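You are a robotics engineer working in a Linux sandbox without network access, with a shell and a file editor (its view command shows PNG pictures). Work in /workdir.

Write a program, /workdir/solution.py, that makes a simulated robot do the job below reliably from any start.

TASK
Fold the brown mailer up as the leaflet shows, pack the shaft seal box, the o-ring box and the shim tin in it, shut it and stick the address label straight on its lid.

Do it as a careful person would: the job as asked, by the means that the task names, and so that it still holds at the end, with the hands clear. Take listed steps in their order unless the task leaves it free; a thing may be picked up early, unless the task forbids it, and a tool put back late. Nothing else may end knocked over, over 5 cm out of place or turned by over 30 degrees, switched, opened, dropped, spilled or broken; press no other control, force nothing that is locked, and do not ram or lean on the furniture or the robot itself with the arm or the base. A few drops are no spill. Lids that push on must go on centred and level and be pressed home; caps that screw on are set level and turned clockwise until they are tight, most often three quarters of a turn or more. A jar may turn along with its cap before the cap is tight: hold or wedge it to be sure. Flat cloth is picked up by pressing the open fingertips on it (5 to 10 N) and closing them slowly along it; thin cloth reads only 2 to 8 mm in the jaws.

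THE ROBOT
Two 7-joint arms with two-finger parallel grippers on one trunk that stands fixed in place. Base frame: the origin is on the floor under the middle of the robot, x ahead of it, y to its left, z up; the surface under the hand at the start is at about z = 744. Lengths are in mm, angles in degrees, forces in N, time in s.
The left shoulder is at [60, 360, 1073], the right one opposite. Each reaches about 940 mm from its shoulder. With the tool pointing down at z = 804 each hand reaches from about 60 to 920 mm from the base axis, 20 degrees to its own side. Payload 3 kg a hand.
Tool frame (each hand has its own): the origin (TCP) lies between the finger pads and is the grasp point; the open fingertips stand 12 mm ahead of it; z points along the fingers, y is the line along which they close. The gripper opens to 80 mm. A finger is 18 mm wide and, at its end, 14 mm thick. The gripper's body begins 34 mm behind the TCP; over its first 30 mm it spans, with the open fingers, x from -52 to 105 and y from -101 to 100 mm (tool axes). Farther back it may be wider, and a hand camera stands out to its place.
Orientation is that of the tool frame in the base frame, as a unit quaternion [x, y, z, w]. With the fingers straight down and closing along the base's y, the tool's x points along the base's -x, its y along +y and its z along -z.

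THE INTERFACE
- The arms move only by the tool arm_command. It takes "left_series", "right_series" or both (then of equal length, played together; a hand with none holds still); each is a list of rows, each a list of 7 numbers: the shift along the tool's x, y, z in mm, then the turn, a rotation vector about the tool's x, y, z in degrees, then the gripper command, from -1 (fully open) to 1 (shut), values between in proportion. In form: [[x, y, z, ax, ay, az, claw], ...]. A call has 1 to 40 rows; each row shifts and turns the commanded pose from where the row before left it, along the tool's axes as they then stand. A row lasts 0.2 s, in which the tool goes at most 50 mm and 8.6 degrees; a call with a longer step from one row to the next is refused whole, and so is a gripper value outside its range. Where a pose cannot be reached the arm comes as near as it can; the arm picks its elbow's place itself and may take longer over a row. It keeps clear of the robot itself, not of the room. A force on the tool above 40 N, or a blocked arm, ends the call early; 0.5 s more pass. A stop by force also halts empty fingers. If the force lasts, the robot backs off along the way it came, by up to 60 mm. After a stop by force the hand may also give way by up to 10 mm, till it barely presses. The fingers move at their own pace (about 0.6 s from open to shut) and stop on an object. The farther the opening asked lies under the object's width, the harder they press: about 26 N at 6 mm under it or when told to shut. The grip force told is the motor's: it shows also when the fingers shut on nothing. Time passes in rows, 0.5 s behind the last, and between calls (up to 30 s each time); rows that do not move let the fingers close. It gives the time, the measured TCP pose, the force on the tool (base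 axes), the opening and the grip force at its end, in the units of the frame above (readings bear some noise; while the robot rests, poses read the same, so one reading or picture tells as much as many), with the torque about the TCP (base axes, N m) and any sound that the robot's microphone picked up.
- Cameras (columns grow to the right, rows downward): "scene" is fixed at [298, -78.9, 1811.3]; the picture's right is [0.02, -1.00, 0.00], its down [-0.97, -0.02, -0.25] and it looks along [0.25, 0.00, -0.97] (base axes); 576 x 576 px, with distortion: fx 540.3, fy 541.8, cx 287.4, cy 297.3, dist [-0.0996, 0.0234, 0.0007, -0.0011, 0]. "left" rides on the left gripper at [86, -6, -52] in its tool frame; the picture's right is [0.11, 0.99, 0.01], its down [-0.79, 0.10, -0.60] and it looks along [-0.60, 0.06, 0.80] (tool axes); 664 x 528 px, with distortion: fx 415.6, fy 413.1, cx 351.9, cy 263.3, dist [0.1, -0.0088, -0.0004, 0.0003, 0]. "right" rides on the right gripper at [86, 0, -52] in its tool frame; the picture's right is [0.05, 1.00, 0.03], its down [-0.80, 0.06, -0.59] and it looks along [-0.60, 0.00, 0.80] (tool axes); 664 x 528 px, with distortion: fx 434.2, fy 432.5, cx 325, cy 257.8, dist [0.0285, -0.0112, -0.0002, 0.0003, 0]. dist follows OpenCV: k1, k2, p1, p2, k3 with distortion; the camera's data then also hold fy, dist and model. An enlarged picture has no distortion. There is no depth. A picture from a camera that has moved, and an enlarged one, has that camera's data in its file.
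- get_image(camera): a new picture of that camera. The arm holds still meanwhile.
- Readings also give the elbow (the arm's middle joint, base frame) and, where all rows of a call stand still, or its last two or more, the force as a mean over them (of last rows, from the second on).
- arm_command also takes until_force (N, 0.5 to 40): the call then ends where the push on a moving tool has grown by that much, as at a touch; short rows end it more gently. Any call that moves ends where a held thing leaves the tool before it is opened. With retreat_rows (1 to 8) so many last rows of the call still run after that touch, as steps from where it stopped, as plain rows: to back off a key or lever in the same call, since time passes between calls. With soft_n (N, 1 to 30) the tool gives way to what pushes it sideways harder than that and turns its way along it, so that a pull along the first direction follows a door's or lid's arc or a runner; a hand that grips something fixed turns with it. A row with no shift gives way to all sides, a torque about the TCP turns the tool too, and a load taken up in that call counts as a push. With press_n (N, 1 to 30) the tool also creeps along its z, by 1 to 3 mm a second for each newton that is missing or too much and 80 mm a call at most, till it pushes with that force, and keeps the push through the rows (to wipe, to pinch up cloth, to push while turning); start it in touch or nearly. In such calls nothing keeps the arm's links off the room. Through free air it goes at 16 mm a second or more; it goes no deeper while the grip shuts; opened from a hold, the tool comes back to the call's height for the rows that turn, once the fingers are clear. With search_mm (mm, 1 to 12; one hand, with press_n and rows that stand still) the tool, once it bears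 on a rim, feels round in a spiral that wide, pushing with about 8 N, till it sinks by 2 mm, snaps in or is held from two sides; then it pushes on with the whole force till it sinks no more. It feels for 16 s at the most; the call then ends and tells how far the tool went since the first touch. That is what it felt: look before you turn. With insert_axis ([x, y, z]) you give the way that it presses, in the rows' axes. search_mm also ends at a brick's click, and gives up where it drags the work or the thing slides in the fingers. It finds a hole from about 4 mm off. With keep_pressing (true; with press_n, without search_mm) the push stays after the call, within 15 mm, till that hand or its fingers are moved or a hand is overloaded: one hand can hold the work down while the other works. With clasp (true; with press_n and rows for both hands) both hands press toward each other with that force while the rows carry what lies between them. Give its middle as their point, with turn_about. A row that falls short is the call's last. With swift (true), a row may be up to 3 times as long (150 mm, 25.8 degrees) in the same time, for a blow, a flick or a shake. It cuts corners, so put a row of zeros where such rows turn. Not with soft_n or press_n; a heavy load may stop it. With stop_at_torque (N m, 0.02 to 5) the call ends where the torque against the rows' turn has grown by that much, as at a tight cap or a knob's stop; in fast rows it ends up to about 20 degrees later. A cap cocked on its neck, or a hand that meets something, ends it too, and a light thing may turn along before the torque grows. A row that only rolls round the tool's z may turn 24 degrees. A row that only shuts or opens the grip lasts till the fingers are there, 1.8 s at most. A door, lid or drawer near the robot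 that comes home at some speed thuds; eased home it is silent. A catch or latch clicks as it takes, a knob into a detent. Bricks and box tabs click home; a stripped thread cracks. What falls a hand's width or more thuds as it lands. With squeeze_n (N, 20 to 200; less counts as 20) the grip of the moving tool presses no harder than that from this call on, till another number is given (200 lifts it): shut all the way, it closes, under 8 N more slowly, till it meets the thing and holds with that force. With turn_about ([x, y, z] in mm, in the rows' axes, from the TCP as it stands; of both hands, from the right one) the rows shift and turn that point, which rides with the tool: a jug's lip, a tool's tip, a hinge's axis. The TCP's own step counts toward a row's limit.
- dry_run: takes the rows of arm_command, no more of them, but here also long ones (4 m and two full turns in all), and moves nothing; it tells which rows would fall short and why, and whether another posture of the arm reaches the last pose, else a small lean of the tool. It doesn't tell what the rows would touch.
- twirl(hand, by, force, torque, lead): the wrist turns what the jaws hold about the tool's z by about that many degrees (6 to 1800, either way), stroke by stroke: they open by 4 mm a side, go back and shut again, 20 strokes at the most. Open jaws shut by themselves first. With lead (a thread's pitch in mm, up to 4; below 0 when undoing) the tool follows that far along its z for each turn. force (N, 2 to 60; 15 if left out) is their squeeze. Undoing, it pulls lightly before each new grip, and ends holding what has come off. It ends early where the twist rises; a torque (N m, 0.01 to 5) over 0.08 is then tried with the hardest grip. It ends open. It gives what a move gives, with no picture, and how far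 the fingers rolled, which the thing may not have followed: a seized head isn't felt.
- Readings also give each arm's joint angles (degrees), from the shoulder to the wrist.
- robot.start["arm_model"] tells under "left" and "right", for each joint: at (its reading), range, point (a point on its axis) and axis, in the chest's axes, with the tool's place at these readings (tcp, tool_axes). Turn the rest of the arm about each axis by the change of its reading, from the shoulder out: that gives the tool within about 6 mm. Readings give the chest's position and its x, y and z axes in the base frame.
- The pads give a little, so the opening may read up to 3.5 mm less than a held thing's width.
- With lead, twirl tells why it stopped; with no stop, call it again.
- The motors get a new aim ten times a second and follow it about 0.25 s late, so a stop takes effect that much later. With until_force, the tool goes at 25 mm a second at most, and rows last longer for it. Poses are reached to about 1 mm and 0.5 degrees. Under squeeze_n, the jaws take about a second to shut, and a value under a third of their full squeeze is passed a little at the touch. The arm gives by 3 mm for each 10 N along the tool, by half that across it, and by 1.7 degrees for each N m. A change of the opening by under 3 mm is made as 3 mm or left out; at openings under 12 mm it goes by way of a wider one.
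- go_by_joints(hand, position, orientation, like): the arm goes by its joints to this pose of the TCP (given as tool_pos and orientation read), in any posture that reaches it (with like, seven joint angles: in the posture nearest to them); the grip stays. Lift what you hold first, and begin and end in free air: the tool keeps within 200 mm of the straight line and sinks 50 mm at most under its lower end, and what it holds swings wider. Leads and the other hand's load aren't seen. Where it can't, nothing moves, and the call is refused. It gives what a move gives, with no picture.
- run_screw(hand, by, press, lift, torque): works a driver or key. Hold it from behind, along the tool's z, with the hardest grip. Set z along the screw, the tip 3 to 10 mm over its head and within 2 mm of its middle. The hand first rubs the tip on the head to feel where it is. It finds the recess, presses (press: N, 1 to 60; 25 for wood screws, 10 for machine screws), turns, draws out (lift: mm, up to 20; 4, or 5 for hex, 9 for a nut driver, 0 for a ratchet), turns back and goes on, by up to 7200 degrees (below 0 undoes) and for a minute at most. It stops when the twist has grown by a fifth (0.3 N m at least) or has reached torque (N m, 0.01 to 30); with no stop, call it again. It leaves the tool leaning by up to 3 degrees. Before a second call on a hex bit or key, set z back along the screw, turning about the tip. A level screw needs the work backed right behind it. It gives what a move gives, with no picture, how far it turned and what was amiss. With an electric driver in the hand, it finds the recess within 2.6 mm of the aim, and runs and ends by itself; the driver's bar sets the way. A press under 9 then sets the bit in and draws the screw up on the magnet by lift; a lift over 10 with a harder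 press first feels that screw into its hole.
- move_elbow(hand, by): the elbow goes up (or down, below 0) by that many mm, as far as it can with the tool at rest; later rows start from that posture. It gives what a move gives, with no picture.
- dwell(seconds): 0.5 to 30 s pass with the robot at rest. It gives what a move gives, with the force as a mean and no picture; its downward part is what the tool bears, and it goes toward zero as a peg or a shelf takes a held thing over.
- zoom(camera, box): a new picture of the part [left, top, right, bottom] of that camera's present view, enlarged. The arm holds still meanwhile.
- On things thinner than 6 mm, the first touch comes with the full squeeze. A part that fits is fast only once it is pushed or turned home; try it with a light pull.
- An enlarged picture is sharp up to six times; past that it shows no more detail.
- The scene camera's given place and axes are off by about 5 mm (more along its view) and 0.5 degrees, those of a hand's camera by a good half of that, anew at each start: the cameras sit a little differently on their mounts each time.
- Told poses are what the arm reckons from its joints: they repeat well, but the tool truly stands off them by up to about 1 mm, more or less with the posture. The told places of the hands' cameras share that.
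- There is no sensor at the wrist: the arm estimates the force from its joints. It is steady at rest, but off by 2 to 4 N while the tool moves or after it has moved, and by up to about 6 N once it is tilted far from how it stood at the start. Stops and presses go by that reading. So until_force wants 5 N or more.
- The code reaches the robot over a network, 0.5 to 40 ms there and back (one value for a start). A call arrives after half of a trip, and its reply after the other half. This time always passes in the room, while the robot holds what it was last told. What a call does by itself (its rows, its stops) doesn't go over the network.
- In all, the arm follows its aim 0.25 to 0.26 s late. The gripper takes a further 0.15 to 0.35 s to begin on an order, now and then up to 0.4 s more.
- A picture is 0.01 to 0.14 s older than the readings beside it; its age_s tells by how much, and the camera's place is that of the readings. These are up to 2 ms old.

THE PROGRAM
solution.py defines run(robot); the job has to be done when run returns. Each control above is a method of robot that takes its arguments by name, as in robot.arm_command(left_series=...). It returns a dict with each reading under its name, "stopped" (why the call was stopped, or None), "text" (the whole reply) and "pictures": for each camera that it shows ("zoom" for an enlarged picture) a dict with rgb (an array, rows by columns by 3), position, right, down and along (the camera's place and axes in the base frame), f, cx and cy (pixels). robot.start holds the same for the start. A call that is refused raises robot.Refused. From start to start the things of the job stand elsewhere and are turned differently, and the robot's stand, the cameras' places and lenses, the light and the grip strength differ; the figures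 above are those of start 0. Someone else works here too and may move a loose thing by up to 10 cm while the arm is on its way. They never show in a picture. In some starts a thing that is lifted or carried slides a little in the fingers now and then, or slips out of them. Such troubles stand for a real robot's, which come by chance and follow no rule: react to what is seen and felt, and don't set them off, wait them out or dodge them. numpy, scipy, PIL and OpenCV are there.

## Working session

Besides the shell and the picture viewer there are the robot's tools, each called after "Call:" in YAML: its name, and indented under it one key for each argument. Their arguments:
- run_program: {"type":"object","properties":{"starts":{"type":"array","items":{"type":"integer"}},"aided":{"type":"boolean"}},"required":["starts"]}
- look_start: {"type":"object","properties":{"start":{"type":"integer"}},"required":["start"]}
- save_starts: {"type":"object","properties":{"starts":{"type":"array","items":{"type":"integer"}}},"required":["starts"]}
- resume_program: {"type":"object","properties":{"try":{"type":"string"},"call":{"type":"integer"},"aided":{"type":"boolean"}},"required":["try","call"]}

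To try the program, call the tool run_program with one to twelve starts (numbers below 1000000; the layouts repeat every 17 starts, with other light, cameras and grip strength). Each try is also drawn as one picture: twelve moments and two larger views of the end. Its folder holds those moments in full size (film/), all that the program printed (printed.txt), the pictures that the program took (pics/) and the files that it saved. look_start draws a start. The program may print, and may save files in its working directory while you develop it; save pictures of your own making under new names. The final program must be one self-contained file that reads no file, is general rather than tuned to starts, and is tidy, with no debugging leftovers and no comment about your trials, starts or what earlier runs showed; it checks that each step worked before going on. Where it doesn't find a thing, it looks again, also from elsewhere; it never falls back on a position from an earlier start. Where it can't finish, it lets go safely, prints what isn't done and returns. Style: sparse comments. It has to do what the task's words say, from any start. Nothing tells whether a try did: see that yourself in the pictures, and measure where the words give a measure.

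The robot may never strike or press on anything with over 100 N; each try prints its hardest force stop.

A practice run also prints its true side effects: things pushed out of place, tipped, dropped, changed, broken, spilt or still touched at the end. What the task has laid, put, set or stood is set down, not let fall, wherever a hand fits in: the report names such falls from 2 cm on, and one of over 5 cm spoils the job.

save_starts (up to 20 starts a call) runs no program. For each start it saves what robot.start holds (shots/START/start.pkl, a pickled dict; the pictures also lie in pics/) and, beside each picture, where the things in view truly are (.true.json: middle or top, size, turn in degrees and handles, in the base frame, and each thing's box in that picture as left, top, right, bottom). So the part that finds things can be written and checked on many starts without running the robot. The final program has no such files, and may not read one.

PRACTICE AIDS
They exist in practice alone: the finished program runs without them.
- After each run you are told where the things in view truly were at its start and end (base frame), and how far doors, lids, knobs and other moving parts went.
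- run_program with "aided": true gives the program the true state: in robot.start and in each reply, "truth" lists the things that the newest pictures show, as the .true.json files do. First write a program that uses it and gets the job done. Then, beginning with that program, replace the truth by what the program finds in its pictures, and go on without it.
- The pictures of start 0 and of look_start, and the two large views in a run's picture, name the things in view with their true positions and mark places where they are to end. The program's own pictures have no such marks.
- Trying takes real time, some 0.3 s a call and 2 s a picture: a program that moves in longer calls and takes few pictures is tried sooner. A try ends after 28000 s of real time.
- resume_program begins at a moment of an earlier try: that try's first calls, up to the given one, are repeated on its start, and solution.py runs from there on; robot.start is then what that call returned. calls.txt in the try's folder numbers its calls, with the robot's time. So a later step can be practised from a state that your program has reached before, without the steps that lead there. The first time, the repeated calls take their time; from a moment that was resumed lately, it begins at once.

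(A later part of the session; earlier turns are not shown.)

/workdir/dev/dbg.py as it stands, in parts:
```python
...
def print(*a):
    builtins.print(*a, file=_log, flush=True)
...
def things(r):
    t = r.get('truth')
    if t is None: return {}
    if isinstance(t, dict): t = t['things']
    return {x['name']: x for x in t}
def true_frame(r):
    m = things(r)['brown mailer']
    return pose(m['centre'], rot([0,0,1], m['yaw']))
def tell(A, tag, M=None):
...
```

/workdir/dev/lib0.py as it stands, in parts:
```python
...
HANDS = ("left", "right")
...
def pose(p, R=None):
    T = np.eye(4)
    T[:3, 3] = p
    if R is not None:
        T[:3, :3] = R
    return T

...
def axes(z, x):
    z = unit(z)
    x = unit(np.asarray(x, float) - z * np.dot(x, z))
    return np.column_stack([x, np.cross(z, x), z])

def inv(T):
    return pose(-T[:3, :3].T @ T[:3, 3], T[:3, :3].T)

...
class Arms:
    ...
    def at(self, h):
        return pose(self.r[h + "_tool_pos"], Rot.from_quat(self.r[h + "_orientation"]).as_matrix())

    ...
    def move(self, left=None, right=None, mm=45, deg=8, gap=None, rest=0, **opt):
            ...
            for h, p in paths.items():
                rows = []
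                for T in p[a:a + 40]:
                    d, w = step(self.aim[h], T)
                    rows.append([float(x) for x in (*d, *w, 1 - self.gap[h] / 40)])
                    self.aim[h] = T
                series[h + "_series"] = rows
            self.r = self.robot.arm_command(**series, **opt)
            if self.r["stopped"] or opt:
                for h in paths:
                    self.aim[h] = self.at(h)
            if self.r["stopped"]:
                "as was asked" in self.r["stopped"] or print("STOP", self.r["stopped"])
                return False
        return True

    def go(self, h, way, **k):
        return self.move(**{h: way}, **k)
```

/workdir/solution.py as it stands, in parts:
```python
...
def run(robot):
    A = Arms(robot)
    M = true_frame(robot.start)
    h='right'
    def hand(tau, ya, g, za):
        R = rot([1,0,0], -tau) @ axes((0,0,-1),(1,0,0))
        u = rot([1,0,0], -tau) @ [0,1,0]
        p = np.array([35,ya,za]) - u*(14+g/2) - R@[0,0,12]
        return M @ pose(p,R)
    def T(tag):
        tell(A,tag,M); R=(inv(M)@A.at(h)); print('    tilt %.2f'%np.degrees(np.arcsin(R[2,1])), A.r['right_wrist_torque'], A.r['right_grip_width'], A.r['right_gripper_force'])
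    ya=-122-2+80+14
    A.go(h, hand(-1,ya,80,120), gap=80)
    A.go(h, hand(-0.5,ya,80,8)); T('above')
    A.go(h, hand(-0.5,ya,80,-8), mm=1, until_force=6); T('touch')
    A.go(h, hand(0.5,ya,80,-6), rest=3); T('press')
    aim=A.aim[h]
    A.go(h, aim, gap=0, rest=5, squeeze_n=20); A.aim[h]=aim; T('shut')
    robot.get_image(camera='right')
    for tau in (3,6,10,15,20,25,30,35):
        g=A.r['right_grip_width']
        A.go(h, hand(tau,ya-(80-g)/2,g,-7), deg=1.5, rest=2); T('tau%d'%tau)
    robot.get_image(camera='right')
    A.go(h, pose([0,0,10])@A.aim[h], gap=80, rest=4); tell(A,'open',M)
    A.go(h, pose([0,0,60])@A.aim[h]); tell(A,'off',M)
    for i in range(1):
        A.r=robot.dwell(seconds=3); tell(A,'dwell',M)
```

```bash
cd /workdir; cat $(ls -d runs/* | tail -1)/log.txt | sed 's/| l\[.*g80 r\[/| r[/'
```

```text
above      t4 M[509, -57, 746] y-81 t0 | r[ 34.9 -83.6   7.6] f[ 0.4 -1.4  0.5] g80 |  
    tilt -0.56 [0.06, -0.14, 0.29] 80.0 0.1
touch      t7 M[509, -57, 746] y-81 t0 | r[ 35.3 -83.8   0.9] f[ 0.3 -0.5 -0.4] g80 |  
    tilt -0.65 [-0.12, -0.14, 0.21] 80.0 0.1
press      t8 M[509, -56, 746] y-81 t0 | r[ 34.6 -83.2   1.1] f[ 1.8 -4.3 13.4] g80 |  
    tilt -0.58 [-0.1, -0.72, 0.08] 79.6 0.1
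STOP stopped in row 1 (right hand): the force on the tool passed its limit at 40 N (the readings are from after the stop); the commanded pose is now the measured one
shut       t9 M[512, -56, 746] y-81 t0 | r[ 34.6 -82.    0.8] f[-0.9  0.5  0.3] g76 |  
    tilt -1.22 [-0.14, 0.01, 0.22] 75.6 1.6
tau3       t10 M[511, -56, 746] y-81 t0 | r[ 34.3 -81.7   2.8] f[-1.  -0.8  0.8] g52 |  
    tilt 1.38 [-0.2, -0.07, 0.17] 52.0 0.2
tau6       t12 M[508, -56, 746] y-81 t0 | r[ 34.2 -82.7   3.6] f[-2.  -0.1  0.6] g17 |  
    tilt 4.54 [-0.28, 0.1, 0.27] 16.8 0.1
tau10      t14 M[508, -56, 746] y-81 t0 | r[ 34.5 -82.5   3.7] f[-0.3 -0.7  0.9] g0 |  
    tilt 8.78 [-0.01, -0.23, 0.08] 0.0 0.1
tau15      t15 M[508, -56, 746] y-81 t0 | r[ 34.7 -82.2   4.3] f[ 0.1 -2.6  3.4] g0 |  
    tilt 13.52 [-0.11, -0.07, 0.18] 0.0 0.1
tau20      t17 M[508, -56, 746] y-81 t0 | r[ 34.6 -81.9   5.5] f[-0.5 -1.   5.1] g0 |  
    tilt 18.52 [-0.34, -0.05, 0.21] 0.0 0.0
tau25      t19 M[508, -56, 746] y-81 t0 | r[ 34.6 -81.3   6.6] f[ 1.7 -4.   5.1] g0 |  
    tilt 23.30 [-0.04, -0.22, 0.09] 0.0 0.0
tau30      t20 M[508, -56, 746] y-81 t0 | r[ 34.2 -80.5   7.7] f[ 1.6 -1.2  6.4] g0 |  
    tilt 28.49 [-0.23, -0.08, 0.04] 0.0 0.0
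tau35      t22 M[509, -55, 746] y-81 t0 | r[ 34.  -78.5  10.9] f[-0.4 -3.8 10.4] g0 |  
    tilt 31.85 [-0.03, -1.06, 0.16] 0.0 0.0
STOP stopped in row 5 (right hand): the force on the tool passed its limit at 50 N (the readings are from after the stop); the commanded pose is now the measured one
open       t24 M[529, -50, 746] y-81 t0 | r[ 32.5 -79.6  28.8] f[ 1.8 -4.6  9.7] g78 |  
off        t26 M[528, -50, 746] y-81 t0 | r[ 32.9 -80.2  86. ] f[-0.3 -0.7 -1.4] g80 |  
dwell      t29 M[528, -50, 746] y-81 t0 | r[ 32.9 -80.2  86. ] f[-0.3 -0.7 -1.3] g80 |  
```

```bash
cd /workdir; cat > dev/e4.py <<'EOF'
def run(robot):
    A = Arms(robot)
    M = true_frame(robot.start)
    def tip(p, z=(0,0,-1), x=(0,-1,0), c=(0,0,12)):
        R = axes(z,x)
        return M @ pose(np.array(p,float)-R@c, R)
    zz=(0,-0.5,-1); xx=(0,1,0)
    # lifter: leans right, camera on the upper (left) side, so tool y = +Y
    lz=(-0.6,0,-1); lx=(-1,0,0); c=(-9,14,12)
    print(axes(lz,lx))
    A.move(left=[tip([-200,45,200],x=(-1,0,0)),tip([-30,-30,120],zz,xx)], right=tip([75,-130,120],lz,lx,c), gap={'left':80,'right':0})
    A.move(left=tip([-30,-30,12],zz,xx), right=tip([75,-130,8],lz,lx,c))
    tell(A,'above',M); print(A.r['left_joint angles'],A.r['right_joint angles'])
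    A.move(left=tip([-30,-30,-5],zz,xx), mm=1, until_force=6); tell(A,'touchL',M)
    A.move(left=pose([0,0,-8])@A.aim['left'], rest=3); tell(A,'press',M); M=true_frame(A.r)
    A.move(right=tip([75,-130,-8],lz,lx,c), mm=1, until_force=6)
    z0=(inv(M)@A.at('right')@[*c,1])[2]; print('z0',z0)
    for y in (-128,-124,-122,-120,-117):
        A.move(right=tip([75,y,z0+0.5],lz,lx,c), rest=2); tell(A,'y%.1f'%y,M)
    def arc(a, r=57.0):
        a=np.radians(a)
        return tip([75,-59-r*np.cos(a),z0+0.5+r*np.sin(a)],lz,lx,c)
    a0=0
    for a in (5,10,20,30,45,60,75,85):
        A.move(right=[arc(b) for b in np.linspace(a0,a,4)[1:]], rest=2); tell(A,'a%d'%a,M); a0=a
    robot.get_image(camera='right');robot.get_image(camera='scene')
    A.move(right=pose([0,0,30])@A.aim['right'], rest=2); tell(A,'off',M)
    for i in range(2):
        A.r=robot.dwell(seconds=3); tell(A,'dwell',M)
EOF
cat dev/lib0.py dev/dbg.py dev/e4.py > solution.py
```

```text
(no output)
```

Call:
run_program:
  starts: [14]
  aided: true

```text
start 14: the program ran to its end; ended at 40 s after 23 calls; force stops 0; side effects: so mailer is still touched; picture: runs/010_start14/film.png
truly, at the start (base frame, mm): brown mailer middle [509.0, -57.0, 746.0], turned -81.0 degrees; shaft seal box middle [648.0, 323.0, 754.0], turned 12.0 degrees; brown mailer inside top [512.0, -56.0, 747.0], turned -81.0 degrees; o-ring box middle [796.0, 110.0, 752.0], turned 170.0 degrees; shim tin middle [636.0, 228.0, 753.0], turned 161.0 degrees; address label middle [618.0, -300.0, 819.0], turned -106.0 degrees; label feeder middle [656.0, -311.0, 782.0], turned -106.0 degrees; brown mailer right inner wall middle [539.0, -249.0, 746.0], turned to 0.0 degrees (shut 90.0, open 0.0); brown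 mailer right wall top middle [533.0, -215.0, 746.0], turned to 0.0 degrees (shut 90.0, open 0.0); brown mailer right outer wall middle [528.0, -180.0, 746.0], turned to -0.0 degrees (shut 90.0, open 0.0); brown mailer right back ear middle [615.0, -158.0, 746.0], turned to 0.0 degrees (shut 90.0, open 0.0); brown mailer right front ear middle [439.0, -186.0, 746.0], turned to -0.0 degrees (shut 90.0, open 0.0); brown mailer right lid wing middle [703.0, -133.0, 746.0], turned to 0.0 degrees (shut 90.0, open 0.0); brown mailer back wall middle [598.0, -43.0, 746.0], turned to -0.0 degrees (shut 90.0, open 0.0); brown mailer left inner wall middle [478.0, 135.0, 746.0], turned to 0.0 degrees (shut 90.0, open 0.0); brown mailer front wall middle [419.0, -71.0, 746.0], turned to 0.0 degrees (shut 90.0, open 0.0)
truly, at the end (base frame, mm): brown mailer middle [513.0, -55.0, 746.0], turned -80.0 degrees; shaft seal box middle [648.0, 323.0, 754.0], turned 12.0 degrees; o-ring box middle [796.0, 110.0, 752.0], turned 170.0 degrees; shim tin middle [636.0, 228.0, 753.0], turned 161.0 degrees; address label middle [618.0, -300.0, 819.0], turned -106.0 degrees; brown mailer front wall middle [424.0, -72.0, 746.0], turned to 0.7 degrees (shut 90.0, open 0.0); brown mailer left outer wall middle [490.0, 68.0, 746.0], turned to 0.0 degrees (shut 90.0, open 0.0); brown mailer right front ear middle [446.0, -186.0, 746.0], turned to 0.0 degrees (shut 90.0, open 0.0); brown mailer back wall middle [602.0, -39.0, 746.0], turned to -0.0 degrees (shut 90.0, open 0.0); brown mailer left wall top middle [484.0, 102.0, 746.0], turned to -0.0 degrees (shut 90.0, open 0.0); brown mailer right outer wall middle [535.0, -178.0, 746.0], turned to -0.0 degrees (shut 90.0, open 0.0); brown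 mailer left back ear middle [580.0, 75.0, 746.0], turned to 0.0 degrees (shut 90.0, open 0.0); brown mailer right wall top middle [542.0, -213.0, 746.0], turned to 0.0 degrees (shut 90.0, open 0.0); brown mailer left inner wall middle [478.0, 136.0, 746.0], turned to -0.0 degrees (shut 90.0, open 0.0); brown mailer right inner wall middle [548.0, -246.0, 746.0], turned to -0.0 degrees (shut 90.0, open 0.0); brown mailer right back ear middle [621.0, -154.0, 746.0], turned to 0.0 degrees (shut 90.0, open 0.0)
truly, parts that move: brown mailer right inner wall turns from 90 (shut) to 0 (open) degrees: 0 at the start, 0 to 0 on the way, -0 at the end; brown mailer right wall top turns from 90 (shut) to 0 (open) degrees: 0 at the start, 0 to 0 on the way, 0 at the end; brown mailer right outer wall turns from 90 (shut) to 0 (open) degrees: -0 at the start, -0 to -0 on the way, -0 at the end; brown mailer right back ear turns from 90 (shut) to 0 (open) degrees: 0 at the start, 0 to 0 on the way, 0 at the end; brown mailer right front ear turns from 90 (shut) to 0 (open) degrees: -0 at the start, -0 to -0 on the way, 0 at the end; brown mailer right lid wing turns from 90 (shut) to 0 (open) degrees: 0 at the start, 0 to 0 on the way, 0 at the end; brown mailer back wall turns from 90 (shut) to 0 (open) degrees: -0 at the start, -0 to -0 on the way, -0 at the end; brown mailer left inner wall turns from 90 (shut) to 0 (open) degrees: 0 at the start, 0 to 0 on the way, -0 at the end
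```

```bash
cd /workdir; cat $(ls -d runs/* | tail -1)/log.txt
```

```text
[[-0.9  0.  -0.5]
 [ 0.   1.   0. ]
 [ 0.5  0.  -0.9]]
above      t6 M[509, -57, 746] y-81 t0 | l[-30.1 -30.8  11.7] f[-2.1  0.9  1.4] g80 r[  67.  -143.7   12.9] f[ 0.5 -1.7 -1.2] g0 |  
[14.4, 44.6, 25.4, 105.3, 1.4, 52.3, -135.8] [17.3, 18.5, 12.0, 150.3, 89.3, 25.4, 22.7]
touchL     t9 M[509, -57, 746] y-81 t0 | l[-30.  -30.3   5.7] f[-1.4  1.7  1.6] g80 r[  67.3 -144.2   12.8] f[ 1.5 -1.8 -1.9] g0 |  
press      t10 M[509, -57, 746] y-81 t0 | l[-29.8 -30.2   5.3] f[-7.8 -4.  21.8] g80 r[  66.9 -144.5   13.1] f[ 1.5 -1.6 -1.9] g0 |  
z0 -1.433732963048925
y-128.0    t15 M[509, -57, 746] y-81 t0 | l[-29.8 -30.    5.7] f[-1.8  2.1  1.8] g80 r[  67.6 -141.7    3. ] f[ 0.8 -2.2 -1.7] g0 |  
y-124.0    t16 M[509, -57, 746] y-81 t0 | l[-29.8 -30.1   5.7] f[-2.2  1.7  1.9] g80 r[  67.8 -138.     3.1] f[ 0.2 -0.6 -0.1] g0 |  
y-122.0    t17 M[509, -57, 746] y-81 t0 | l[-29.8 -30.1   5.7] f[-2.1  1.5  1.9] g80 r[  67.6 -136.1    3.2] f[ 0.4 -0.8 -0.9] g0 |  
y-120.0    t18 M[510, -57, 746] y-81 t0 | l[-29.9 -29.9   5.7] f[-2.3  2.2  1.8] g80 r[  67.4 -134.1    3.2] f[ 1.  -1.8 -0.6] g0 |  
y-117.0    t19 M[512, -56, 746] y-80 t0 | l[-29.8 -30.    5.7] f[-2.2  1.9  1.7] g80 r[  67.9 -131.     3.3] f[-0.1 -1.1  0.5] g0 |  
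a5         t21 M[513, -55, 746] y-80 t0 | l[-29.8 -30.2   5.7] f[-2.1  1.2  2. ] g80 r[  67.7 -129.9    8.3] f[-1.1 -1.7 -1.8] g0 | F=1 
a10        t22 M[513, -55, 746] y-80 t0 | l[-29.8 -30.2   5.7] f[-2.   1.1  1.9] g80 r[  67.5 -128.4   13.6] f[-0.4 -1.1 -1.4] g0 | F=1 
a20        t24 M[513, -55, 746] y-80 t0 | l[-29.8 -30.2   5.7] f[-1.9  1.1  1.9] g80 r[  67.5 -126.3   22.1] f[-1.  -1.7 -1.3] g0 | F=1 
a30        t25 M[513, -55, 746] y-80 t0 | l[-29.8 -30.1   5.7] f[-1.9  1.2  2. ] g80 r[  67.5 -122.2   31.8] f[-0.3 -0.5 -1.2] g0 | F=1 
a45        t27 M[513, -55, 746] y-80 t0 | l[-29.8 -30.1   5.7] f[-2.   1.2  1.9] g80 r[  67.3 -113.1   43.7] f[-0.3 -2.4 -0.7] g0 | F=1 
a60        t28 M[513, -55, 746] y-80 t0 | l[-29.8 -30.1   5.7] f[-1.7  1.3  1.8] g80 r[  67.4 -101.2   52.9] f[ 0.1 -1.5  0. ] g0 | F=1 
a75        t30 M[513, -55, 746] y-80 t0 | l[-29.8 -30.1   5.7] f[-1.8  1.2  1.9] g80 r[ 67.9 -87.8  57.9] f[-0.3 -3.   0. ] g0 | F=1 
a85        t31 M[513, -55, 746] y-80 t0 | l[-29.8 -30.1   5.7] f[-1.9  1.2  1.9] g80 r[ 67.2 -77.8  60.4] f[-0.  -0.8 -0.5] g0 | F=1 
off        t33 M[513, -55, 746] y-80 t0 | l[-29.7 -30.1   5.7] f[-2.6  1.6  2.7] g80 r[ 67.5 -78.1  90.3] f[-0.4 -2.1 -1.2] g0 | F=1 
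dwell      t36 M[513, -55, 746] y-80 t0 | l[-29.7 -30.1   5.7] f[-2.1  1.5  2.6] g80 r[ 67.6 -78.1  90.2] f[-0.3 -2.1 -1.2] g0 | F=1 
dwell      t40 M[513, -55, 746] y-80 t0 | l[-29.7 -30.1   5.7] f[-2.   1.5  2.7] g80 r[ 67.6 -78.1  90.2] f[-0.4 -2.1 -1.2] g0 | F=1 
```

```bash
cd /workdir; python3 - <<'EOF'
s=open('dev/lib0.py').read()
s=s.replace('''            if self.r["stopped"] or opt:
                for h in paths:''','''            if self.r["stopped"] or "press_n" in opt or "soft_n" in opt:
                for h in (HANDS if self.r["stopped"] else paths):''')
open('dev/lib0.py','w').write(s)
s=open('dev/e4.py').read()
l="    A.move(left=pose([0,0,-8])@A.aim['left'], rest=3); tell(A,'press',M); M=true_frame(A.r)\n"
s=s.replace(l,'').replace("    for y in (-128,-124,-122,-120,-117):", l+"    for y in (-122,-119,-116):")
s=s.replace("range(2):","range(1):")
open('dev/e4.py','w').write(s)
EOF
cat dev/lib0.py dev/dbg.py dev/e4.py > solution.py
```

```text
(no output)
```

Call:
run_program:
  starts: [14]
  aided: true

```text
start 14: the program ran to its end; ended at 34 s after 20 calls; force stops 0; side effects: so mailer is still touched; picture: runs/011_start14/film.png
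truly, at the start (base frame, mm): brown mailer middle [509.0, -57.0, 746.0], turned -81.0 degrees; shaft seal box middle [648.0, 323.0, 754.0], turned 12.0 degrees; brown mailer inside top [512.0, -56.0, 747.0], turned -81.0 degrees; o-ring box middle [796.0, 110.0, 752.0], turned 170.0 degrees; shim tin middle [636.0, 228.0, 753.0], turned 161.0 degrees; address label middle [618.0, -300.0, 819.0], turned -106.0 degrees; label feeder middle [656.0, -311.0, 782.0], turned -106.0 degrees; brown mailer right inner wall middle [539.0, -249.0, 746.0], turned to 0.0 degrees (shut 90.0, open 0.0); brown mailer right wall top middle [533.0, -215.0, 746.0], turned to 0.0 degrees (shut 90.0, open 0.0); brown mailer right outer wall middle [528.0, -180.0, 746.0], turned to -0.0 degrees (shut 90.0, open 0.0); brown mailer right back ear middle [615.0, -158.0, 746.0], turned to 0.0 degrees (shut 90.0, open 0.0); brown mailer right front ear middle [439.0, -186.0, 746.0], turned to -0.0 degrees (shut 90.0, open 0.0); brown mailer right lid wing middle [703.0, -133.0, 746.0], turned to 0.0 degrees (shut 90.0, open 0.0); brown mailer back wall middle [598.0, -43.0, 746.0], turned to -0.0 degrees (shut 90.0, open 0.0); brown mailer left inner wall middle [478.0, 135.0, 746.0], turned to 0.0 degrees (shut 90.0, open 0.0); brown mailer front wall middle [419.0, -71.0, 746.0], turned to 0.0 degrees (shut 90.0, open 0.0)
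truly, at the end (base frame, mm): brown mailer middle [512.0, -57.0, 746.0], turned -80.0 degrees; shaft seal box middle [648.0, 323.0, 754.0], turned 12.0 degrees; o-ring box middle [796.0, 110.0, 752.0], turned 170.0 degrees; shim tin middle [636.0, 228.0, 753.0], turned 161.0 degrees; address label middle [618.0, -300.0, 819.0], turned -106.0 degrees; brown mailer front wall middle [423.0, -72.0, 746.0], turned to 0.0 degrees (shut 90.0, open 0.0); brown mailer left outer wall middle [491.0, 66.0, 746.0], turned to 0.0 degrees (shut 90.0, open 0.0); brown mailer right front ear middle [443.0, -186.0, 746.0], turned to 0.0 degrees (shut 90.0, open 0.0); brown mailer back wall middle [601.0, -42.0, 746.0], turned to 0.0 degrees (shut 90.0, open 0.0); brown mailer left wall top middle [485.0, 101.0, 746.0], turned to -0.0 degrees (shut 90.0, open 0.0); brown mailer right outer wall middle [533.0, -180.0, 746.0], turned to 0.0 degrees (shut 90.0, open 0.0); brown mailer left back ear middle [580.0, 72.0, 746.0], turned to 0.0 degrees (shut 90.0, open 0.0); brown mailer right wall top middle [538.0, -215.0, 746.0], turned to -0.0 degrees (shut 90.0, open 0.0); brown mailer left inner wall middle [479.0, 135.0, 746.0], turned to -0.0 degrees (shut 90.0, open 0.0); brown mailer right inner wall middle [544.0, -248.0, 746.0], turned to -0.0 degrees (shut 90.0, open 0.0); brown mailer right back ear middle [619.0, -157.0, 746.0], turned to 0.0 degrees (shut 90.0, open 0.0)
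truly, parts that move: brown mailer right inner wall turns from 90 (shut) to 0 (open) degrees: 0 at the start, 0 to 0 on the way, -0 at the end; brown mailer right wall top turns from 90 (shut) to 0 (open) degrees: 0 at the start, 0 to 0 on the way, -0 at the end; brown mailer right outer wall turns from 90 (shut) to 0 (open) degrees: -0 at the start, -0 to -0 on the way, 0 at the end; brown mailer right back ear turns from 90 (shut) to 0 (open) degrees: 0 at the start, 0 to 0 on the way, 0 at the end; brown mailer right front ear turns from 90 (shut) to 0 (open) degrees: -0 at the start, -0 to -0 on the way, 0 at the end; brown mailer right lid wing turns from 90 (shut) to 0 (open) degrees: 0 at the start, 0 to 0 on the way, 0 at the end; brown mailer back wall turns from 90 (shut) to 0 (open) degrees: -0 at the start, -0 to -0 on the way, 0 at the end; brown mailer left inner wall turns from 90 (shut) to 0 (open) degrees: 0 at the start, 0 to 0 on the way, -0 at the end
```

```bash
cd /workdir; cat $(ls -d runs/* | tail -1)/log.txt | tail -n +7
```

```text
z0 -1.6337329630489705
press      t14 M[509, -57, 746] y-81 t0 | l[-29.7 -30.    5.3] f[-7.9 -3.8 21.4] g80 r[  67.  -144.3    3.2] f[-1.9 -0.8  1.7] g0 |  
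y-122.0    t15 M[509, -57, 746] y-81 t0 | l[-29.7 -30.    5.3] f[-8.  -3.8 21.4] g80 r[  67.7 -136.5    3.7] f[-0.3 -1.2 -1.1] g0 |  
y-119.0    t16 M[509, -57, 746] y-81 t0 | l[-29.5 -29.2   5.3] f[-6.9 -2.1 20.5] g80 r[  67.5 -134.6    3.9] f[ 1.2 -2.8 -0.3] g0 |  
y-116.0    t17 M[511, -57, 746] y-81 t0 | l[-29.3 -28.1   5.1] f[-5.6  0.7 19. ] g80 r[  68.5 -132.2    4.1] f[ 1.4 -5.7  1.1] g0 |  
a5         t18 M[511, -57, 746] y-81 t0 | l[-29.3 -28.    5.1] f[-5.7  0.6 19. ] g80 r[  68.2 -132.     8. ] f[ 2.7 -6.5 -1.4] g0 | F=4 
a10        t20 M[511, -57, 746] y-81 t0 | l[-29.1 -27.9   5.1] f[-5.5  0.8 18.8] g80 r[  68.1 -131.1   12.3] f[ 2.4 -5.3 -3.7] g0 | F=8 
a20        t22 M[512, -57, 746] y-80 t0 | l[-29.1 -27.6   5.2] f[-4.5  1.5 18.6] g80 r[  67.2 -127.1   23.3] f[ 1.2 -2.2  0.5] g0 |  
a30        t23 M[512, -57, 746] y-80 t0 | l[-29.1 -27.6   5.2] f[-4.4  1.5 18.5] g80 r[  67.  -123.    31.7] f[-1.  -2.4  0.5] g0 |  
a45        t25 M[512, -57, 746] y-80 t0 | l[-29.1 -27.6   5.2] f[-4.4  1.6 18.5] g80 r[  67.2 -113.9   43.6] f[ 0.5 -1.7 -1.2] g0 |  
a60        t26 M[512, -57, 746] y-80 t0 | l[-29.1 -27.6   5.2] f[-4.3  1.5 18.5] g80 r[  67.2 -101.9   53. ] f[ 1.7 -2.  -1.1] g0 |  
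a75        t28 M[512, -57, 746] y-80 t0 | l[-29.1 -27.6   5.2] f[-4.2  1.5 18.5] g80 r[ 66.8 -88.6  58.4] f[ 0.3 -2.8 -0.6] g0 |  
a85        t29 M[512, -57, 746] y-80 t0 | l[-29.  -27.6   5.2] f[-4.2  1.6 18.5] g80 r[ 67.5 -78.2  60.6] f[ 1.4 -1.3 -0.5] g0 |  
off        t30 M[512, -57, 746] y-80 t0 | l[-29.  -27.6   5.1] f[-4.3  1.4 18.6] g80 r[ 67.  -78.4  90.6] f[-0.1 -1.8  0.6] g0 |  
dwell      t34 M[512, -57, 746] y-80 t0 | l[-29.  -27.6   5.2] f[-4.2  1.5 18.5] g80 r[ 67.2 -78.4  90.6] f[ 0.1 -1.7  0.9] g0 |  
```

```bash
cd /workdir; python3 - <<'EOF'
s=open('dev/e4.py').read()
s=s.replace("(-122,-119,-116)","(-120,-114,-109)").replace("r=57.0","r=50.0").replace("pose([0,0,-8])","pose([0,0,-9])").replace("(5,10,20,30,45,60,75,85)","(10,15,20,25,30,45,60,75,90)")
open('dev/e4.py','w').write(s)
EOF
cat dev/lib0.py dev/dbg.py dev/e4.py > solution.py
```

```text
(no output)
```

Call:
run_program:
  starts: [14]
  aided: true

```text
start 14: the program ran to its end; ended at 35 s after 21 calls; force stops 1, the hardest at 40 N; side effects: so mailer is still touched; picture: runs/012_start14/film.png
truly, at the start (base frame, mm): brown mailer middle [509.0, -57.0, 746.0], turned -81.0 degrees; shaft seal box middle [648.0, 323.0, 754.0], turned 12.0 degrees; brown mailer inside top [512.0, -56.0, 747.0], turned -81.0 degrees; o-ring box middle [796.0, 110.0, 752.0], turned 170.0 degrees; shim tin middle [636.0, 228.0, 753.0], turned 161.0 degrees; address label middle [618.0, -300.0, 819.0], turned -106.0 degrees; label feeder middle [656.0, -311.0, 782.0], turned -106.0 degrees; brown mailer right inner wall middle [539.0, -249.0, 746.0], turned to 0.0 degrees (shut 90.0, open 0.0); brown mailer right wall top middle [533.0, -215.0, 746.0], turned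 to 0.0 degrees (shut 90.0, open 0.0); brown mailer right outer wall middle [528.0, -180.0, 746.0], turned to -0.0 degrees (shut 90.0, open 0.0); brown mailer right back ear middle [615.0, -158.0, 746.0], turned to 0.0 degrees (shut 90.0, open 0.0); brown mailer right front ear middle [439.0, -186.0, 746.0], turned to -0.0 degrees (shut 90.0, open 0.0); brown mailer right lid wing middle [703.0, -133.0, 746.0], turned to 0.0 degrees (shut 90.0, open 0.0); brown mailer back wall middle [598.0, -43.0, 746.0], turned to -0.0 degrees (shut 90.0, open 0.0); brown mailer left inner wall middle [478.0, 135.0, 746.0], turned to 0.0 degrees (shut 90.0, open 0.0); brown mailer front wall middle [419.0, -71.0, 746.0], turned to 0.0 degrees (shut 90.0, open 0.0)
truly, at the end (base frame, mm): brown mailer middle [517.0, -54.0, 746.0], turned -78.0 degrees; shaft seal box middle [648.0, 323.0, 754.0], turned 12.0 degrees; o-ring box middle [796.0, 110.0, 752.0], turned 170.0 degrees; shim tin middle [636.0, 228.0, 753.0], turned 161.0 degrees; address label middle [618.0, -300.0, 819.0], turned -106.0 degrees; brown mailer front wall middle [428.0, -72.0, 748.0], turned to 3.5 degrees (shut 90.0, open 0.0); brown mailer left outer wall middle [492.0, 69.0, 746.0], turned to 0.1 degrees (shut 90.0, open 0.0); brown mailer right front ear middle [453.0, -186.0, 748.0], turned to 0.0 degrees (shut 90.0, open 0.0); brown mailer back wall middle [606.0, -36.0, 746.0], turned to 0.0 degrees (shut 90.0, open 0.0); brown mailer left wall top middle [485.0, 103.0, 746.0], turned to -0.0 degrees (shut 90.0, open 0.0); brown mailer right outer wall middle [542.0, -176.0, 746.0], turned to 0.5 degrees (shut 90.0, open 0.0); brown mailer left back ear middle [581.0, 78.0, 746.0], turned to 0.1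 degrees (shut 90.0, open 0.0); brown mailer right wall top middle [549.0, -210.0, 746.0], turned to -0.0 degrees (shut 90.0, open 0.0); brown mailer left inner wall middle [478.0, 136.0, 746.0], turned to -0.0 degrees (shut 90.0, open 0.0); brown mailer right inner wall middle [556.0, -244.0, 747.0], turned to -0.0 degrees (shut 90.0, open 0.0); brown mailer right back ear middle [627.0, -150.0, 746.0], turned to 0.0 degrees (shut 90.0, open 0.0)
truly, parts that move: brown mailer right inner wall turns from 90 (shut) to 0 (open) degrees: 0 at the start, 0 to 0 on the way, -0 at the end; brown mailer right wall top turns from 90 (shut) to 0 (open) degrees: 0 at the start, 0 to 0 on the way, -0 at the end; brown mailer right outer wall turns from 90 (shut) to 0 (open) degrees: -0 at the start, -0 to 0.6 on the way, 0.5 at the end; brown mailer right back ear turns from 90 (shut) to 0 (open) degrees: 0 at the start, 0 to 0 on the way, 0 at the end; brown mailer right front ear turns from 90 (shut) to 0 (open) degrees: -0 at the start, -0 to -0 on the way, 0 at the end; brown mailer right lid wing turns from 90 (shut) to 0 (open) degrees: 0 at the start, 0 to 0 on the way, 0 at the end; brown mailer back wall turns from 90 (shut) to 0 (open) degrees: -0 at the start, -0 to -0 on the way, 0 at the end; brown mailer left inner wall turns from 90 (shut) to 0 (open) degrees: 0 at the start, 0 to 0 on the way, -0 at the end
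```

```bash
cd /workdir; cat $(ls -d runs/* | tail -1)/log.txt | tail -n +7
```

```text
z0 -1.4191374178110028
press      t13 M[509, -57, 746] y-81 t0 | l[-29.8 -30.3   5.1] f[-8.9 -5.2 24.8] g80 r[  66.5 -144.4    3.4] f[-2.  -0.7  0.2] g0 |  
y-120.0    t14 M[509, -57, 746] y-81 t0 | l[-29.2 -29.8   5.1] f[-8.5 -3.8 24.1] g80 r[  67.9 -135.     3.6] f[ 1.2 -3.5 -1.6] g0 |  
y-114.0    t16 M[512, -57, 746] y-80 t0 | l[-28.9 -27.5   5.2] f[-6.   1.5 21.8] g80 r[  68.8 -130.7    3.6] f[ 3.7 -8.   0.6] g0 |  
y-109.0    t17 M[515, -55, 746] y-80 t0 | l[-29.1 -26.1   4.9] f[-5.5  2.8 20. ] g80 r[  69.3 -126.7    3.6] f[  6.  -11.2   2.3] g0 |  
a10        t18 M[515, -55, 746] y-79 t0 | l[-29.1 -25.9   4.9] f[-5.7  2.9 20.1] g80 r[  69.1 -125.7   11.3] f[  5.6 -10.3  -2.8] g0 | F=7 
a15        t20 M[515, -55, 746] y-79 t0 | l[-29.1 -25.8   4.9] f[-5.7  3.1 19.9] g80 r[  69.4 -125.    15.4] f[  5.9 -11.   -3. ] g0 | F=11 
a20        t21 M[515, -55, 746] y-79 t0 | l[-29.1 -25.8   4.9] f[-5.8  3.2 19.9] g80 r[  69.1 -123.3   19. ] f[ 4.9 -9.9 -2.4] g0 | F=15 
a25        t23 M[515, -55, 746] y-79 t0 | l[-29.1 -25.7   4.9] f[-5.7  3.3 19.9] g80 r[  69.  -122.1   23.5] f[  5.8 -10.6  -0.8] g0 | F=19 
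STOP stopped in row 3 (left hand): the force on the tool passed its limit at 40 N (the readings are from after the stop); the commanded pose is now the measured one
a30        t24 M[517, -54, 746] y-78 t0 | l[-29.4 -25.    5.4] f[-1.8  1.   2.6] g80 r[  68.7 -120.5   25.2] f[ 1.4 -0.1 -0.7] g0 | F=4 Ro=1 
a45        t25 M[517, -54, 746] y-78 t0 | l[-29.2 -25.    5.4] f[-1.2  0.9  1.9] g80 r[  67.8 -107.9   39.9] f[ 0.  -1.1 -0.6] g0 | F=4 Ro=1 
a60        t27 M[517, -54, 746] y-78 t0 | l[-29.2 -25.    5.4] f[-1.2  0.6  2. ] g80 r[ 67.1 -97.2  47.8] f[ 0.2 -1.9 -0.2] g0 | F=4 Ro=1 
a75        t28 M[517, -54, 746] y-78 t0 | l[-29.3 -25.    5.4] f[-1.3  0.8  2. ] g80 r[ 67.9 -85.3  52.8] f[-0.1 -1.6  0.5] g0 | F=4 Ro=1 
a90        t30 M[517, -54, 746] y-78 t0 | l[-29.3 -25.    5.4] f[-1.2  0.8  1.9] g80 r[ 67.4 -72.7  54.4] f[-0.4 -1.7 -0.8] g0 | F=4 
off        t31 M[517, -54, 746] y-78 t0 | l[-29.2 -25.    5.4] f[-1.8  0.3  1.5] g80 r[ 67.6 -72.6  84.8] f[-0.  -0.7 -2.5] g0 | F=4 
dwell      t35 M[517, -54, 746] y-78 t0 | l[-29.2 -25.    5.4] f[-1.5  0.5  1.1] g80 r[ 67.6 -72.6  84.6] f[-0.  -0.8 -2.5] g0 | F=4 
```

```bash
cd /workdir; cat > dev/e5.py <<'EOF'
def run(robot):
    A = Arms(robot)
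    M = true_frame(robot.start)
    def tip(p, z=(0,0,-1), x=(0,-1,0), c=(0,0,12)):
        R = axes(z,x)
        return M @ pose(np.array(p,float)-R@c, R)
    zz=(0.0,-0.52,-1); xx=(0,1,0)
    lz=(0,0,-1); lx=(0,-1,0); c=(-9,0,12); X=28
    A.move(left=[tip([-200,45,200],x=(-1,0,0)),tip([20,5,120],zz,xx)], right=tip([X,-130,120],lz,lx,c), gap={'left':80,'right':0})
    A.move(left=tip([20,5,12],zz,xx), right=tip([X,-130,6],lz,lx,c))
    tell(A,'above',M); print(A.r['left_joint angles'],A.r['right_joint angles'])
    A.move(left=tip([20,5,-5],zz,xx), mm=1, until_force=6)
    A.move(right=tip([X,-130,-8],lz,lx,c), mm=1, until_force=6)
    z0=(inv(M)@A.at('right')@[*c,1])[2]; print('z0',z0)
    A.move(left=pose([0,0,-8])@A.aim['left'], rest=3); tell(A,'press',M)
    for y in (-122,-112):
        A.move(right=tip([X,y,z0+0.7],lz,lx,c), mm=3, rest=2); tell(A,'y%.1f'%y,M)
    def arc(a, r=53.0):
        a=np.radians(a)
        return tip([X,-59-r*np.cos(a),z0+0.7+r*np.sin(a)],lz,lx,c)
    a0=0
    for a in (15,30,45,60,75):
        A.move(right=[arc(b) for b in np.linspace(a0,a,5)[1:]], rest=2); tell(A,'a%d'%a,M); a0=a
    A.move(right=M@pose([0,-25,25])@inv(M)@A.aim['right'], rest=2); tell(A,'off',M)
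    A.move(left=[pose([0,0,80])@A.aim['left'], tip([-250,45,200],x=(-1,0,0))], right=tip([X,-140,130]))
    M=true_frame(A.r); f=things(A.r)['brown mailer front wall']['now']
    def grip(a, r=44):
        a=np.radians(a); d=np.array([0,-np.cos(a),np.sin(a)])
        return tip(np.array([40,-59,0])+r*d, -d, (1,0,0))
    a=max(f,60)
    A.go('right',grip(a,100),gap=50); print(A.r['right_joint angles'])
    A.go('right',grip(a)); tell(A,'straddle',M)
    A.go('right',grip(a),gap=0,rest=4); tell(A,'pinch',M)
    for b in (75,90,105,120):
        A.go('right',[grip(x) for x in np.linspace(a,b,6)[1:]], rest=2); tell(A,'b%d'%b,M)
        A.go('right',grip(b),gap=70,rest=5); tell(A,'open',M)
        M=true_frame(A.r); a=max(60,things(A.r)['brown mailer front wall']['now'])
        if b<120:
            A.go('right',grip(a)); A.go('right',grip(a),gap=0,rest=4)
    A.go('right',grip(120,110)); tell(A,'away',M)
    A.r=robot.dwell(seconds=20); tell(A,'dwell',M)
EOF
cat dev/lib0.py dev/dbg.py dev/e5.py > solution.py
```

```text
(no output)
```

Call:
run_program:
  starts: [14]
  aided: true

```text
start 14: the program ran to its end; ended at 90 s after 33 calls; force stops 0; side effects: none; picture: runs/013_start14/film.png
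truly, at the start (base frame, mm): brown mailer middle [509.0, -57.0, 746.0], turned -81.0 degrees; shaft seal box middle [648.0, 323.0, 754.0], turned 12.0 degrees; brown mailer inside top [512.0, -56.0, 747.0], turned -81.0 degrees; o-ring box middle [796.0, 110.0, 752.0], turned 170.0 degrees; shim tin middle [636.0, 228.0, 753.0], turned 161.0 degrees; address label middle [618.0, -300.0, 819.0], turned -106.0 degrees; label feeder middle [656.0, -311.0, 782.0], turned -106.0 degrees; brown mailer right inner wall middle [539.0, -249.0, 746.0], turned to 0.0 degrees (shut 90.0, open 0.0); brown mailer right wall top middle [533.0, -215.0, 746.0], turned to 0.0 degrees (shut 90.0, open 0.0); brown mailer right outer wall middle [528.0, -180.0, 746.0], turned to -0.0 degrees (shut 90.0, open 0.0); brown mailer right back ear middle [615.0, -158.0, 746.0], turned to 0.0 degrees (shut 90.0, open 0.0); brown mailer right front ear middle [439.0, -186.0, 746.0], turned to -0.0 degrees (shut 90.0, open 0.0); brown mailer right lid wing middle [703.0, -133.0, 746.0], turned to 0.0 degrees (shut 90.0, open 0.0); brown mailer back wall middle [598.0, -43.0, 746.0], turned to -0.0 degrees (shut 90.0, open 0.0); brown mailer left inner wall middle [478.0, 135.0, 746.0], turned to 0.0 degrees (shut 90.0, open 0.0); brown mailer front wall middle [419.0, -71.0, 746.0], turned to 0.0 degrees (shut 90.0, open 0.0)
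truly, at the end (base frame, mm): brown mailer middle [515.0, -57.0, 746.0], turned -81.0 degrees; shaft seal box middle [648.0, 323.0, 754.0], turned 12.0 degrees; brown mailer inside top [519.0, -56.0, 747.0], turned -81.0 degrees; o-ring box middle [796.0, 110.0, 752.0], turned 170.0 degrees; shim tin middle [636.0, 228.0, 753.0], turned 161.0 degrees; address label middle [618.0, -300.0, 819.0], turned -106.0 degrees; brown mailer right outer wall middle [535.0, -180.0, 746.0], turned to 0.0 degrees (shut 90.0, open 0.0); brown mailer front wall middle [426.0, -72.0, 746.0], turned to 0.7 degrees (shut 90.0, open 0.0); brown mailer right front ear middle [446.0, -186.0, 746.0], turned to 0.0 degrees (shut 90.0, open 0.0); brown mailer back wall middle [604.0, -42.0, 746.0], turned to -0.0 degrees (shut 90.0, open 0.0); brown mailer left outer wall middle [494.0, 66.0, 746.0], turned to 0.0 degrees (shut 90.0, open 0.0); brown mailer left front ear middle [408.0, 43.0, 746.0], turned to 0.0 degrees (shut 90.0, open 0.0); brown mailer left back ear middle [584.0, 72.0, 746.0], turned to 0.0 degrees (shut 90.0, open 0.0); brown mailer lid middle [692.0, -27.0, 746.0], turned to 0.0 degrees (shut 90.0, open 0.0); brown mailer left inner wall middle [483.0, 135.0, 746.0], turned to -0.0 degrees (shut 90.0, open 0.0); brown mailer left wall top middle [488.0, 101.0, 746.0], turned to -0.0 degrees (shut 90.0, open 0.0)
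truly, parts that move: brown mailer right inner wall turns from 90 (shut) to 0 (open) degrees: 0 at the start, 0 to 0 on the way, -0 at the end; brown mailer right wall top turns from 90 (shut) to 0 (open) degrees: 0 at the start, 0 to 0 on the way, -0 at the end; brown mailer right outer wall turns from 90 (shut) to 0 (open) degrees: -0 at the start, -0 to -0 on the way, 0 at the end; brown mailer right back ear turns from 90 (shut) to 0 (open) degrees: 0 at the start, 0 to 0 on the way, 0 at the end; brown mailer right front ear turns from 90 (shut) to 0 (open) degrees: -0 at the start, -0 to -0 on the way, 0 at the end; brown mailer right lid wing turns from 90 (shut) to 0 (open) degrees: 0 at the start, 0 to 0 on the way, 0 at the end; brown mailer back wall turns from 90 (shut) to 0 (open) degrees: -0 at the start, -0 to -0 on the way, -0 at the end; brown mailer left inner wall turns from 90 (shut) to 0 (open) degrees: 0 at the start, 0 to 0 on the way, -0 at the end
```

```bash
cd /workdir; cat $(ls -d runs/* | tail -1)/log.txt
```

```text
above      t6 M[509, -57, 746] y-81 t0 | l[19.   4.7 11.5] f[-1.8  0.8 -0.2] g80 r[  28.1 -138.7    6.1] f[-0.3 -1.1 -0.3] g0 |  
[16.8, 54.0, 26.4, 87.9, -2.0, 61.1, -132.9] [26.0, 20.6, 8.3, 151.7, -20.0, 8.6, 44.5]
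z0 -1.3371845179478807
press      t13 M[510, -58, 746] y-81 t0 | l[20.3  6.   5.1] f[-5.8 -1.8 18.7] g80 r[  27.6 -139.7   -1.2] f[-2.4 -0.2  0.6] g0 |  
y-122.0    t15 M[510, -58, 746] y-81 t0 | l[20.3  6.   5.1] f[-5.8 -1.7 18.6] g80 r[  28.4 -130.7   -0.6] f[-0.5 -0.3 -0.9] g0 |  
y-112.0    t16 M[516, -57, 746] y-80 t0 | l[20.6 10.2  5.3] f[-1.3  6.1 14.9] g80 r[  28.8 -124.1   -1.3] f[-0.9 -8.7 -0.5] g0 |  
a15        t18 M[516, -57, 746] y-80 t0 | l[20.6 10.1  5.3] f[-1.6  5.8 15.2] g80 r[  28.6 -118.9   13.1] f[-0.8 -1.  -0.7] g0 | F=1 
a30        t20 M[516, -57, 746] y-80 t0 | l[20.6 10.1  5.3] f[-1.5  5.8 15.2] g80 r[  28.6 -113.3   26.2] f[ 1.  -0.4 -1.1] g0 | F=1 
a45        t22 M[516, -57, 746] y-80 t0 | l[20.6 10.1  5.3] f[-1.4  5.9 14.9] g80 r[  27.9 -105.2   37.2] f[-0.2 -0.4  1. ] g0 | F=1 
a60        t24 M[516, -57, 746] y-80 t0 | l[20.6 10.   5.3] f[-1.5  5.8 15.1] g80 r[ 28.2 -94.9  45.5] f[-1.7  0.1 -0.9] g0 | F=1 
a75        t25 M[516, -57, 746] y-80 t0 | l[20.6 10.   5.3] f[-1.5  5.8 15.1] g80 r[ 28.2 -94.9  45.4] f[-1.7  0.1 -0.9] g0 | F=1 ['right hand out of reach, approached as far as the arm can: row 1 (row 1: the arm would meet the other arm; short by 3.0 mm and 0.0 degrees)']
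off        t26 M[515, -57, 746] y-81 t0 | l[20.4  9.5  5.2] f[-3.   4.3 15.8] g80 r[  29.  -120.5   69.5] f[ 1.5 -0.8  0.5] g0 | F=1 
[30.9, 8.1, 0.0, 149.6, -120.4, 12.4, 50.0]
straddle   t33 M[515, -57, 746] y-81 t0 | l[-251.    38.4  199.8] f[-0.8 -1.2 -0.4] g80 r[ 40.3 -94.   32.6] f[-1.7 -0.6  0.3] g50 | F=1 
pinch      t35 M[515, -57, 746] y-81 t0 | l[-250.9   38.7  199.7] f[-0.1 -0.5 -0.5] g80 r[ 40.6 -94.1  32.4] f[-1.9  0.1  0.2] g0 | F=1 
b75        t37 M[515, -57, 746] y-81 t0 | l[-251.    38.7  199.7] f[-0.6 -0.3  0.4] g80 r[ 40.6 -83.2  37.3] f[-1.4  0.  -1.4] g0 | F=1 
open       t40 M[515, -57, 746] y-81 t0 | l[-250.9   38.7  199.7] f[-1.1 -0.6  0.4] g80 r[ 40.3 -82.9  37.1] f[-1.9 -0.4 -0.7] g70 | F=1 
b90        t46 M[515, -57, 746] y-81 t0 | l[-250.9   38.7  199.7] f[-0.9 -0.8 -0.1] g80 r[ 40.7 -71.8  38.4] f[-1.7 -0.7 -0.9] g0 | F=1 
open       t48 M[515, -57, 746] y-81 t0 | l[-251.    38.7  199.7] f[-0.9 -0.8  0. ] g80 r[ 40.5 -71.9  38.5] f[-1.8 -0.8 -0.8] g70 | F=1 
b105       t55 M[515, -57, 746] y-81 t0 | l[-251.    38.8  199.7] f[-2.4 -1.1  0.4] g80 r[ 40.1 -60.4  38. ] f[ 0.5 -0.8  0.2] g0 | F=1 
open       t58 M[515, -57, 746] y-81 t0 | l[-251.    38.7  199.7] f[-2.4 -1.1  0.4] g80 r[ 40.1 -60.5  38.1] f[ 0.5 -0.8  0.1] g70 | F=1 
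b120       t66 M[515, -57, 746] y-81 t0 | l[-251.    38.7  199.7] f[-0.2 -1.7  1.4] g80 r[ 40.6 -49.4  33.5] f[ 0.4 -1.3  0. ] g0 | F=1 
open       t68 M[515, -57, 746] y-81 t0 | l[-251.    38.7  199.7] f[-0.2 -1.6  1.4] g80 r[ 40.6 -49.4  33.5] f[ 0.5 -1.4  0.1] g70 | F=1 
away       t69 M[515, -57, 746] y-81 t0 | l[-250.9   38.8  199.7] f[-0.3 -1.3  1. ] g80 r[ 40.2 -16.7  90.7] f[ 1.  -1.4 -0.3] g70 | F=1 
dwell      t90 M[515, -57, 746] y-81 t0 | l[-251.    38.7  199.7] f[-0.2 -1.5  1.1] g80 r[ 40.1 -16.9  90.3] f[ 0.7 -1.5  0.1] g70 | F=1 
```

```bash
cd /workdir; python3 - <<'EOF'
s=open('dev/e5.py').read()
s=s.replace("lz=(0,0,-1); lx=(0,-1,0); c=(-9,0,12); X=28","lz=(-0.5,0,-1); lx=(-1,0,0); c=(-9,14,12); X=42")
s=s.replace("zz=(0.0,-0.52,-1); xx=(0,1,0)","zz=(0.6,0,-1); xx=(1,0,0)")
s=s.replace("[tip([-200,45,200],x=(-1,0,0)),tip([20,5,120],zz,xx)]","tip([20,5,120],zz,xx)").replace("[20,5,","[-5,42,")
s=s.replace("(-122,-112)","(-122,-109)").replace("r=53.0","r=50.0").replace("(15,30,45,60,75)","(10,20,30,45,60,75)")
s=s.replace("    def grip(a, r=44):","    if f<20: return\n    def grip(a, r=44):")
s=s.replace("tip([-250,45,200],x=(-1,0,0))","tip([-250,45,200])")
s=s.replace("    zz=(0.6","""    for nm,z in (('pad',(0,0,-1)),('outer',(0.3,0,-1))):
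        A.go('left',[tip([-200,-120,60],z),tip([-200,-120,8],z)],gap=0)
        A.go('left',tip([-200,-120,-8],z),mm=1,until_force=6)
        A.go('left',pose([0,0,-6])@A.aim['left'])
        for k in range(3):
            A.go('left',M@pose([-8,0,0])@inv(M)@A.aim['left'],mm=0.7,rest=2); tell(A,nm,M)
        A.go('left',pose([0,0,60])@A.at('left'))
    zz=(0.6""")
open('dev/e5.py','w').write(s)
EOF
cat dev/lib0.py dev/dbg.py dev/e5.py > solution.py
```

```text
(no output)
```

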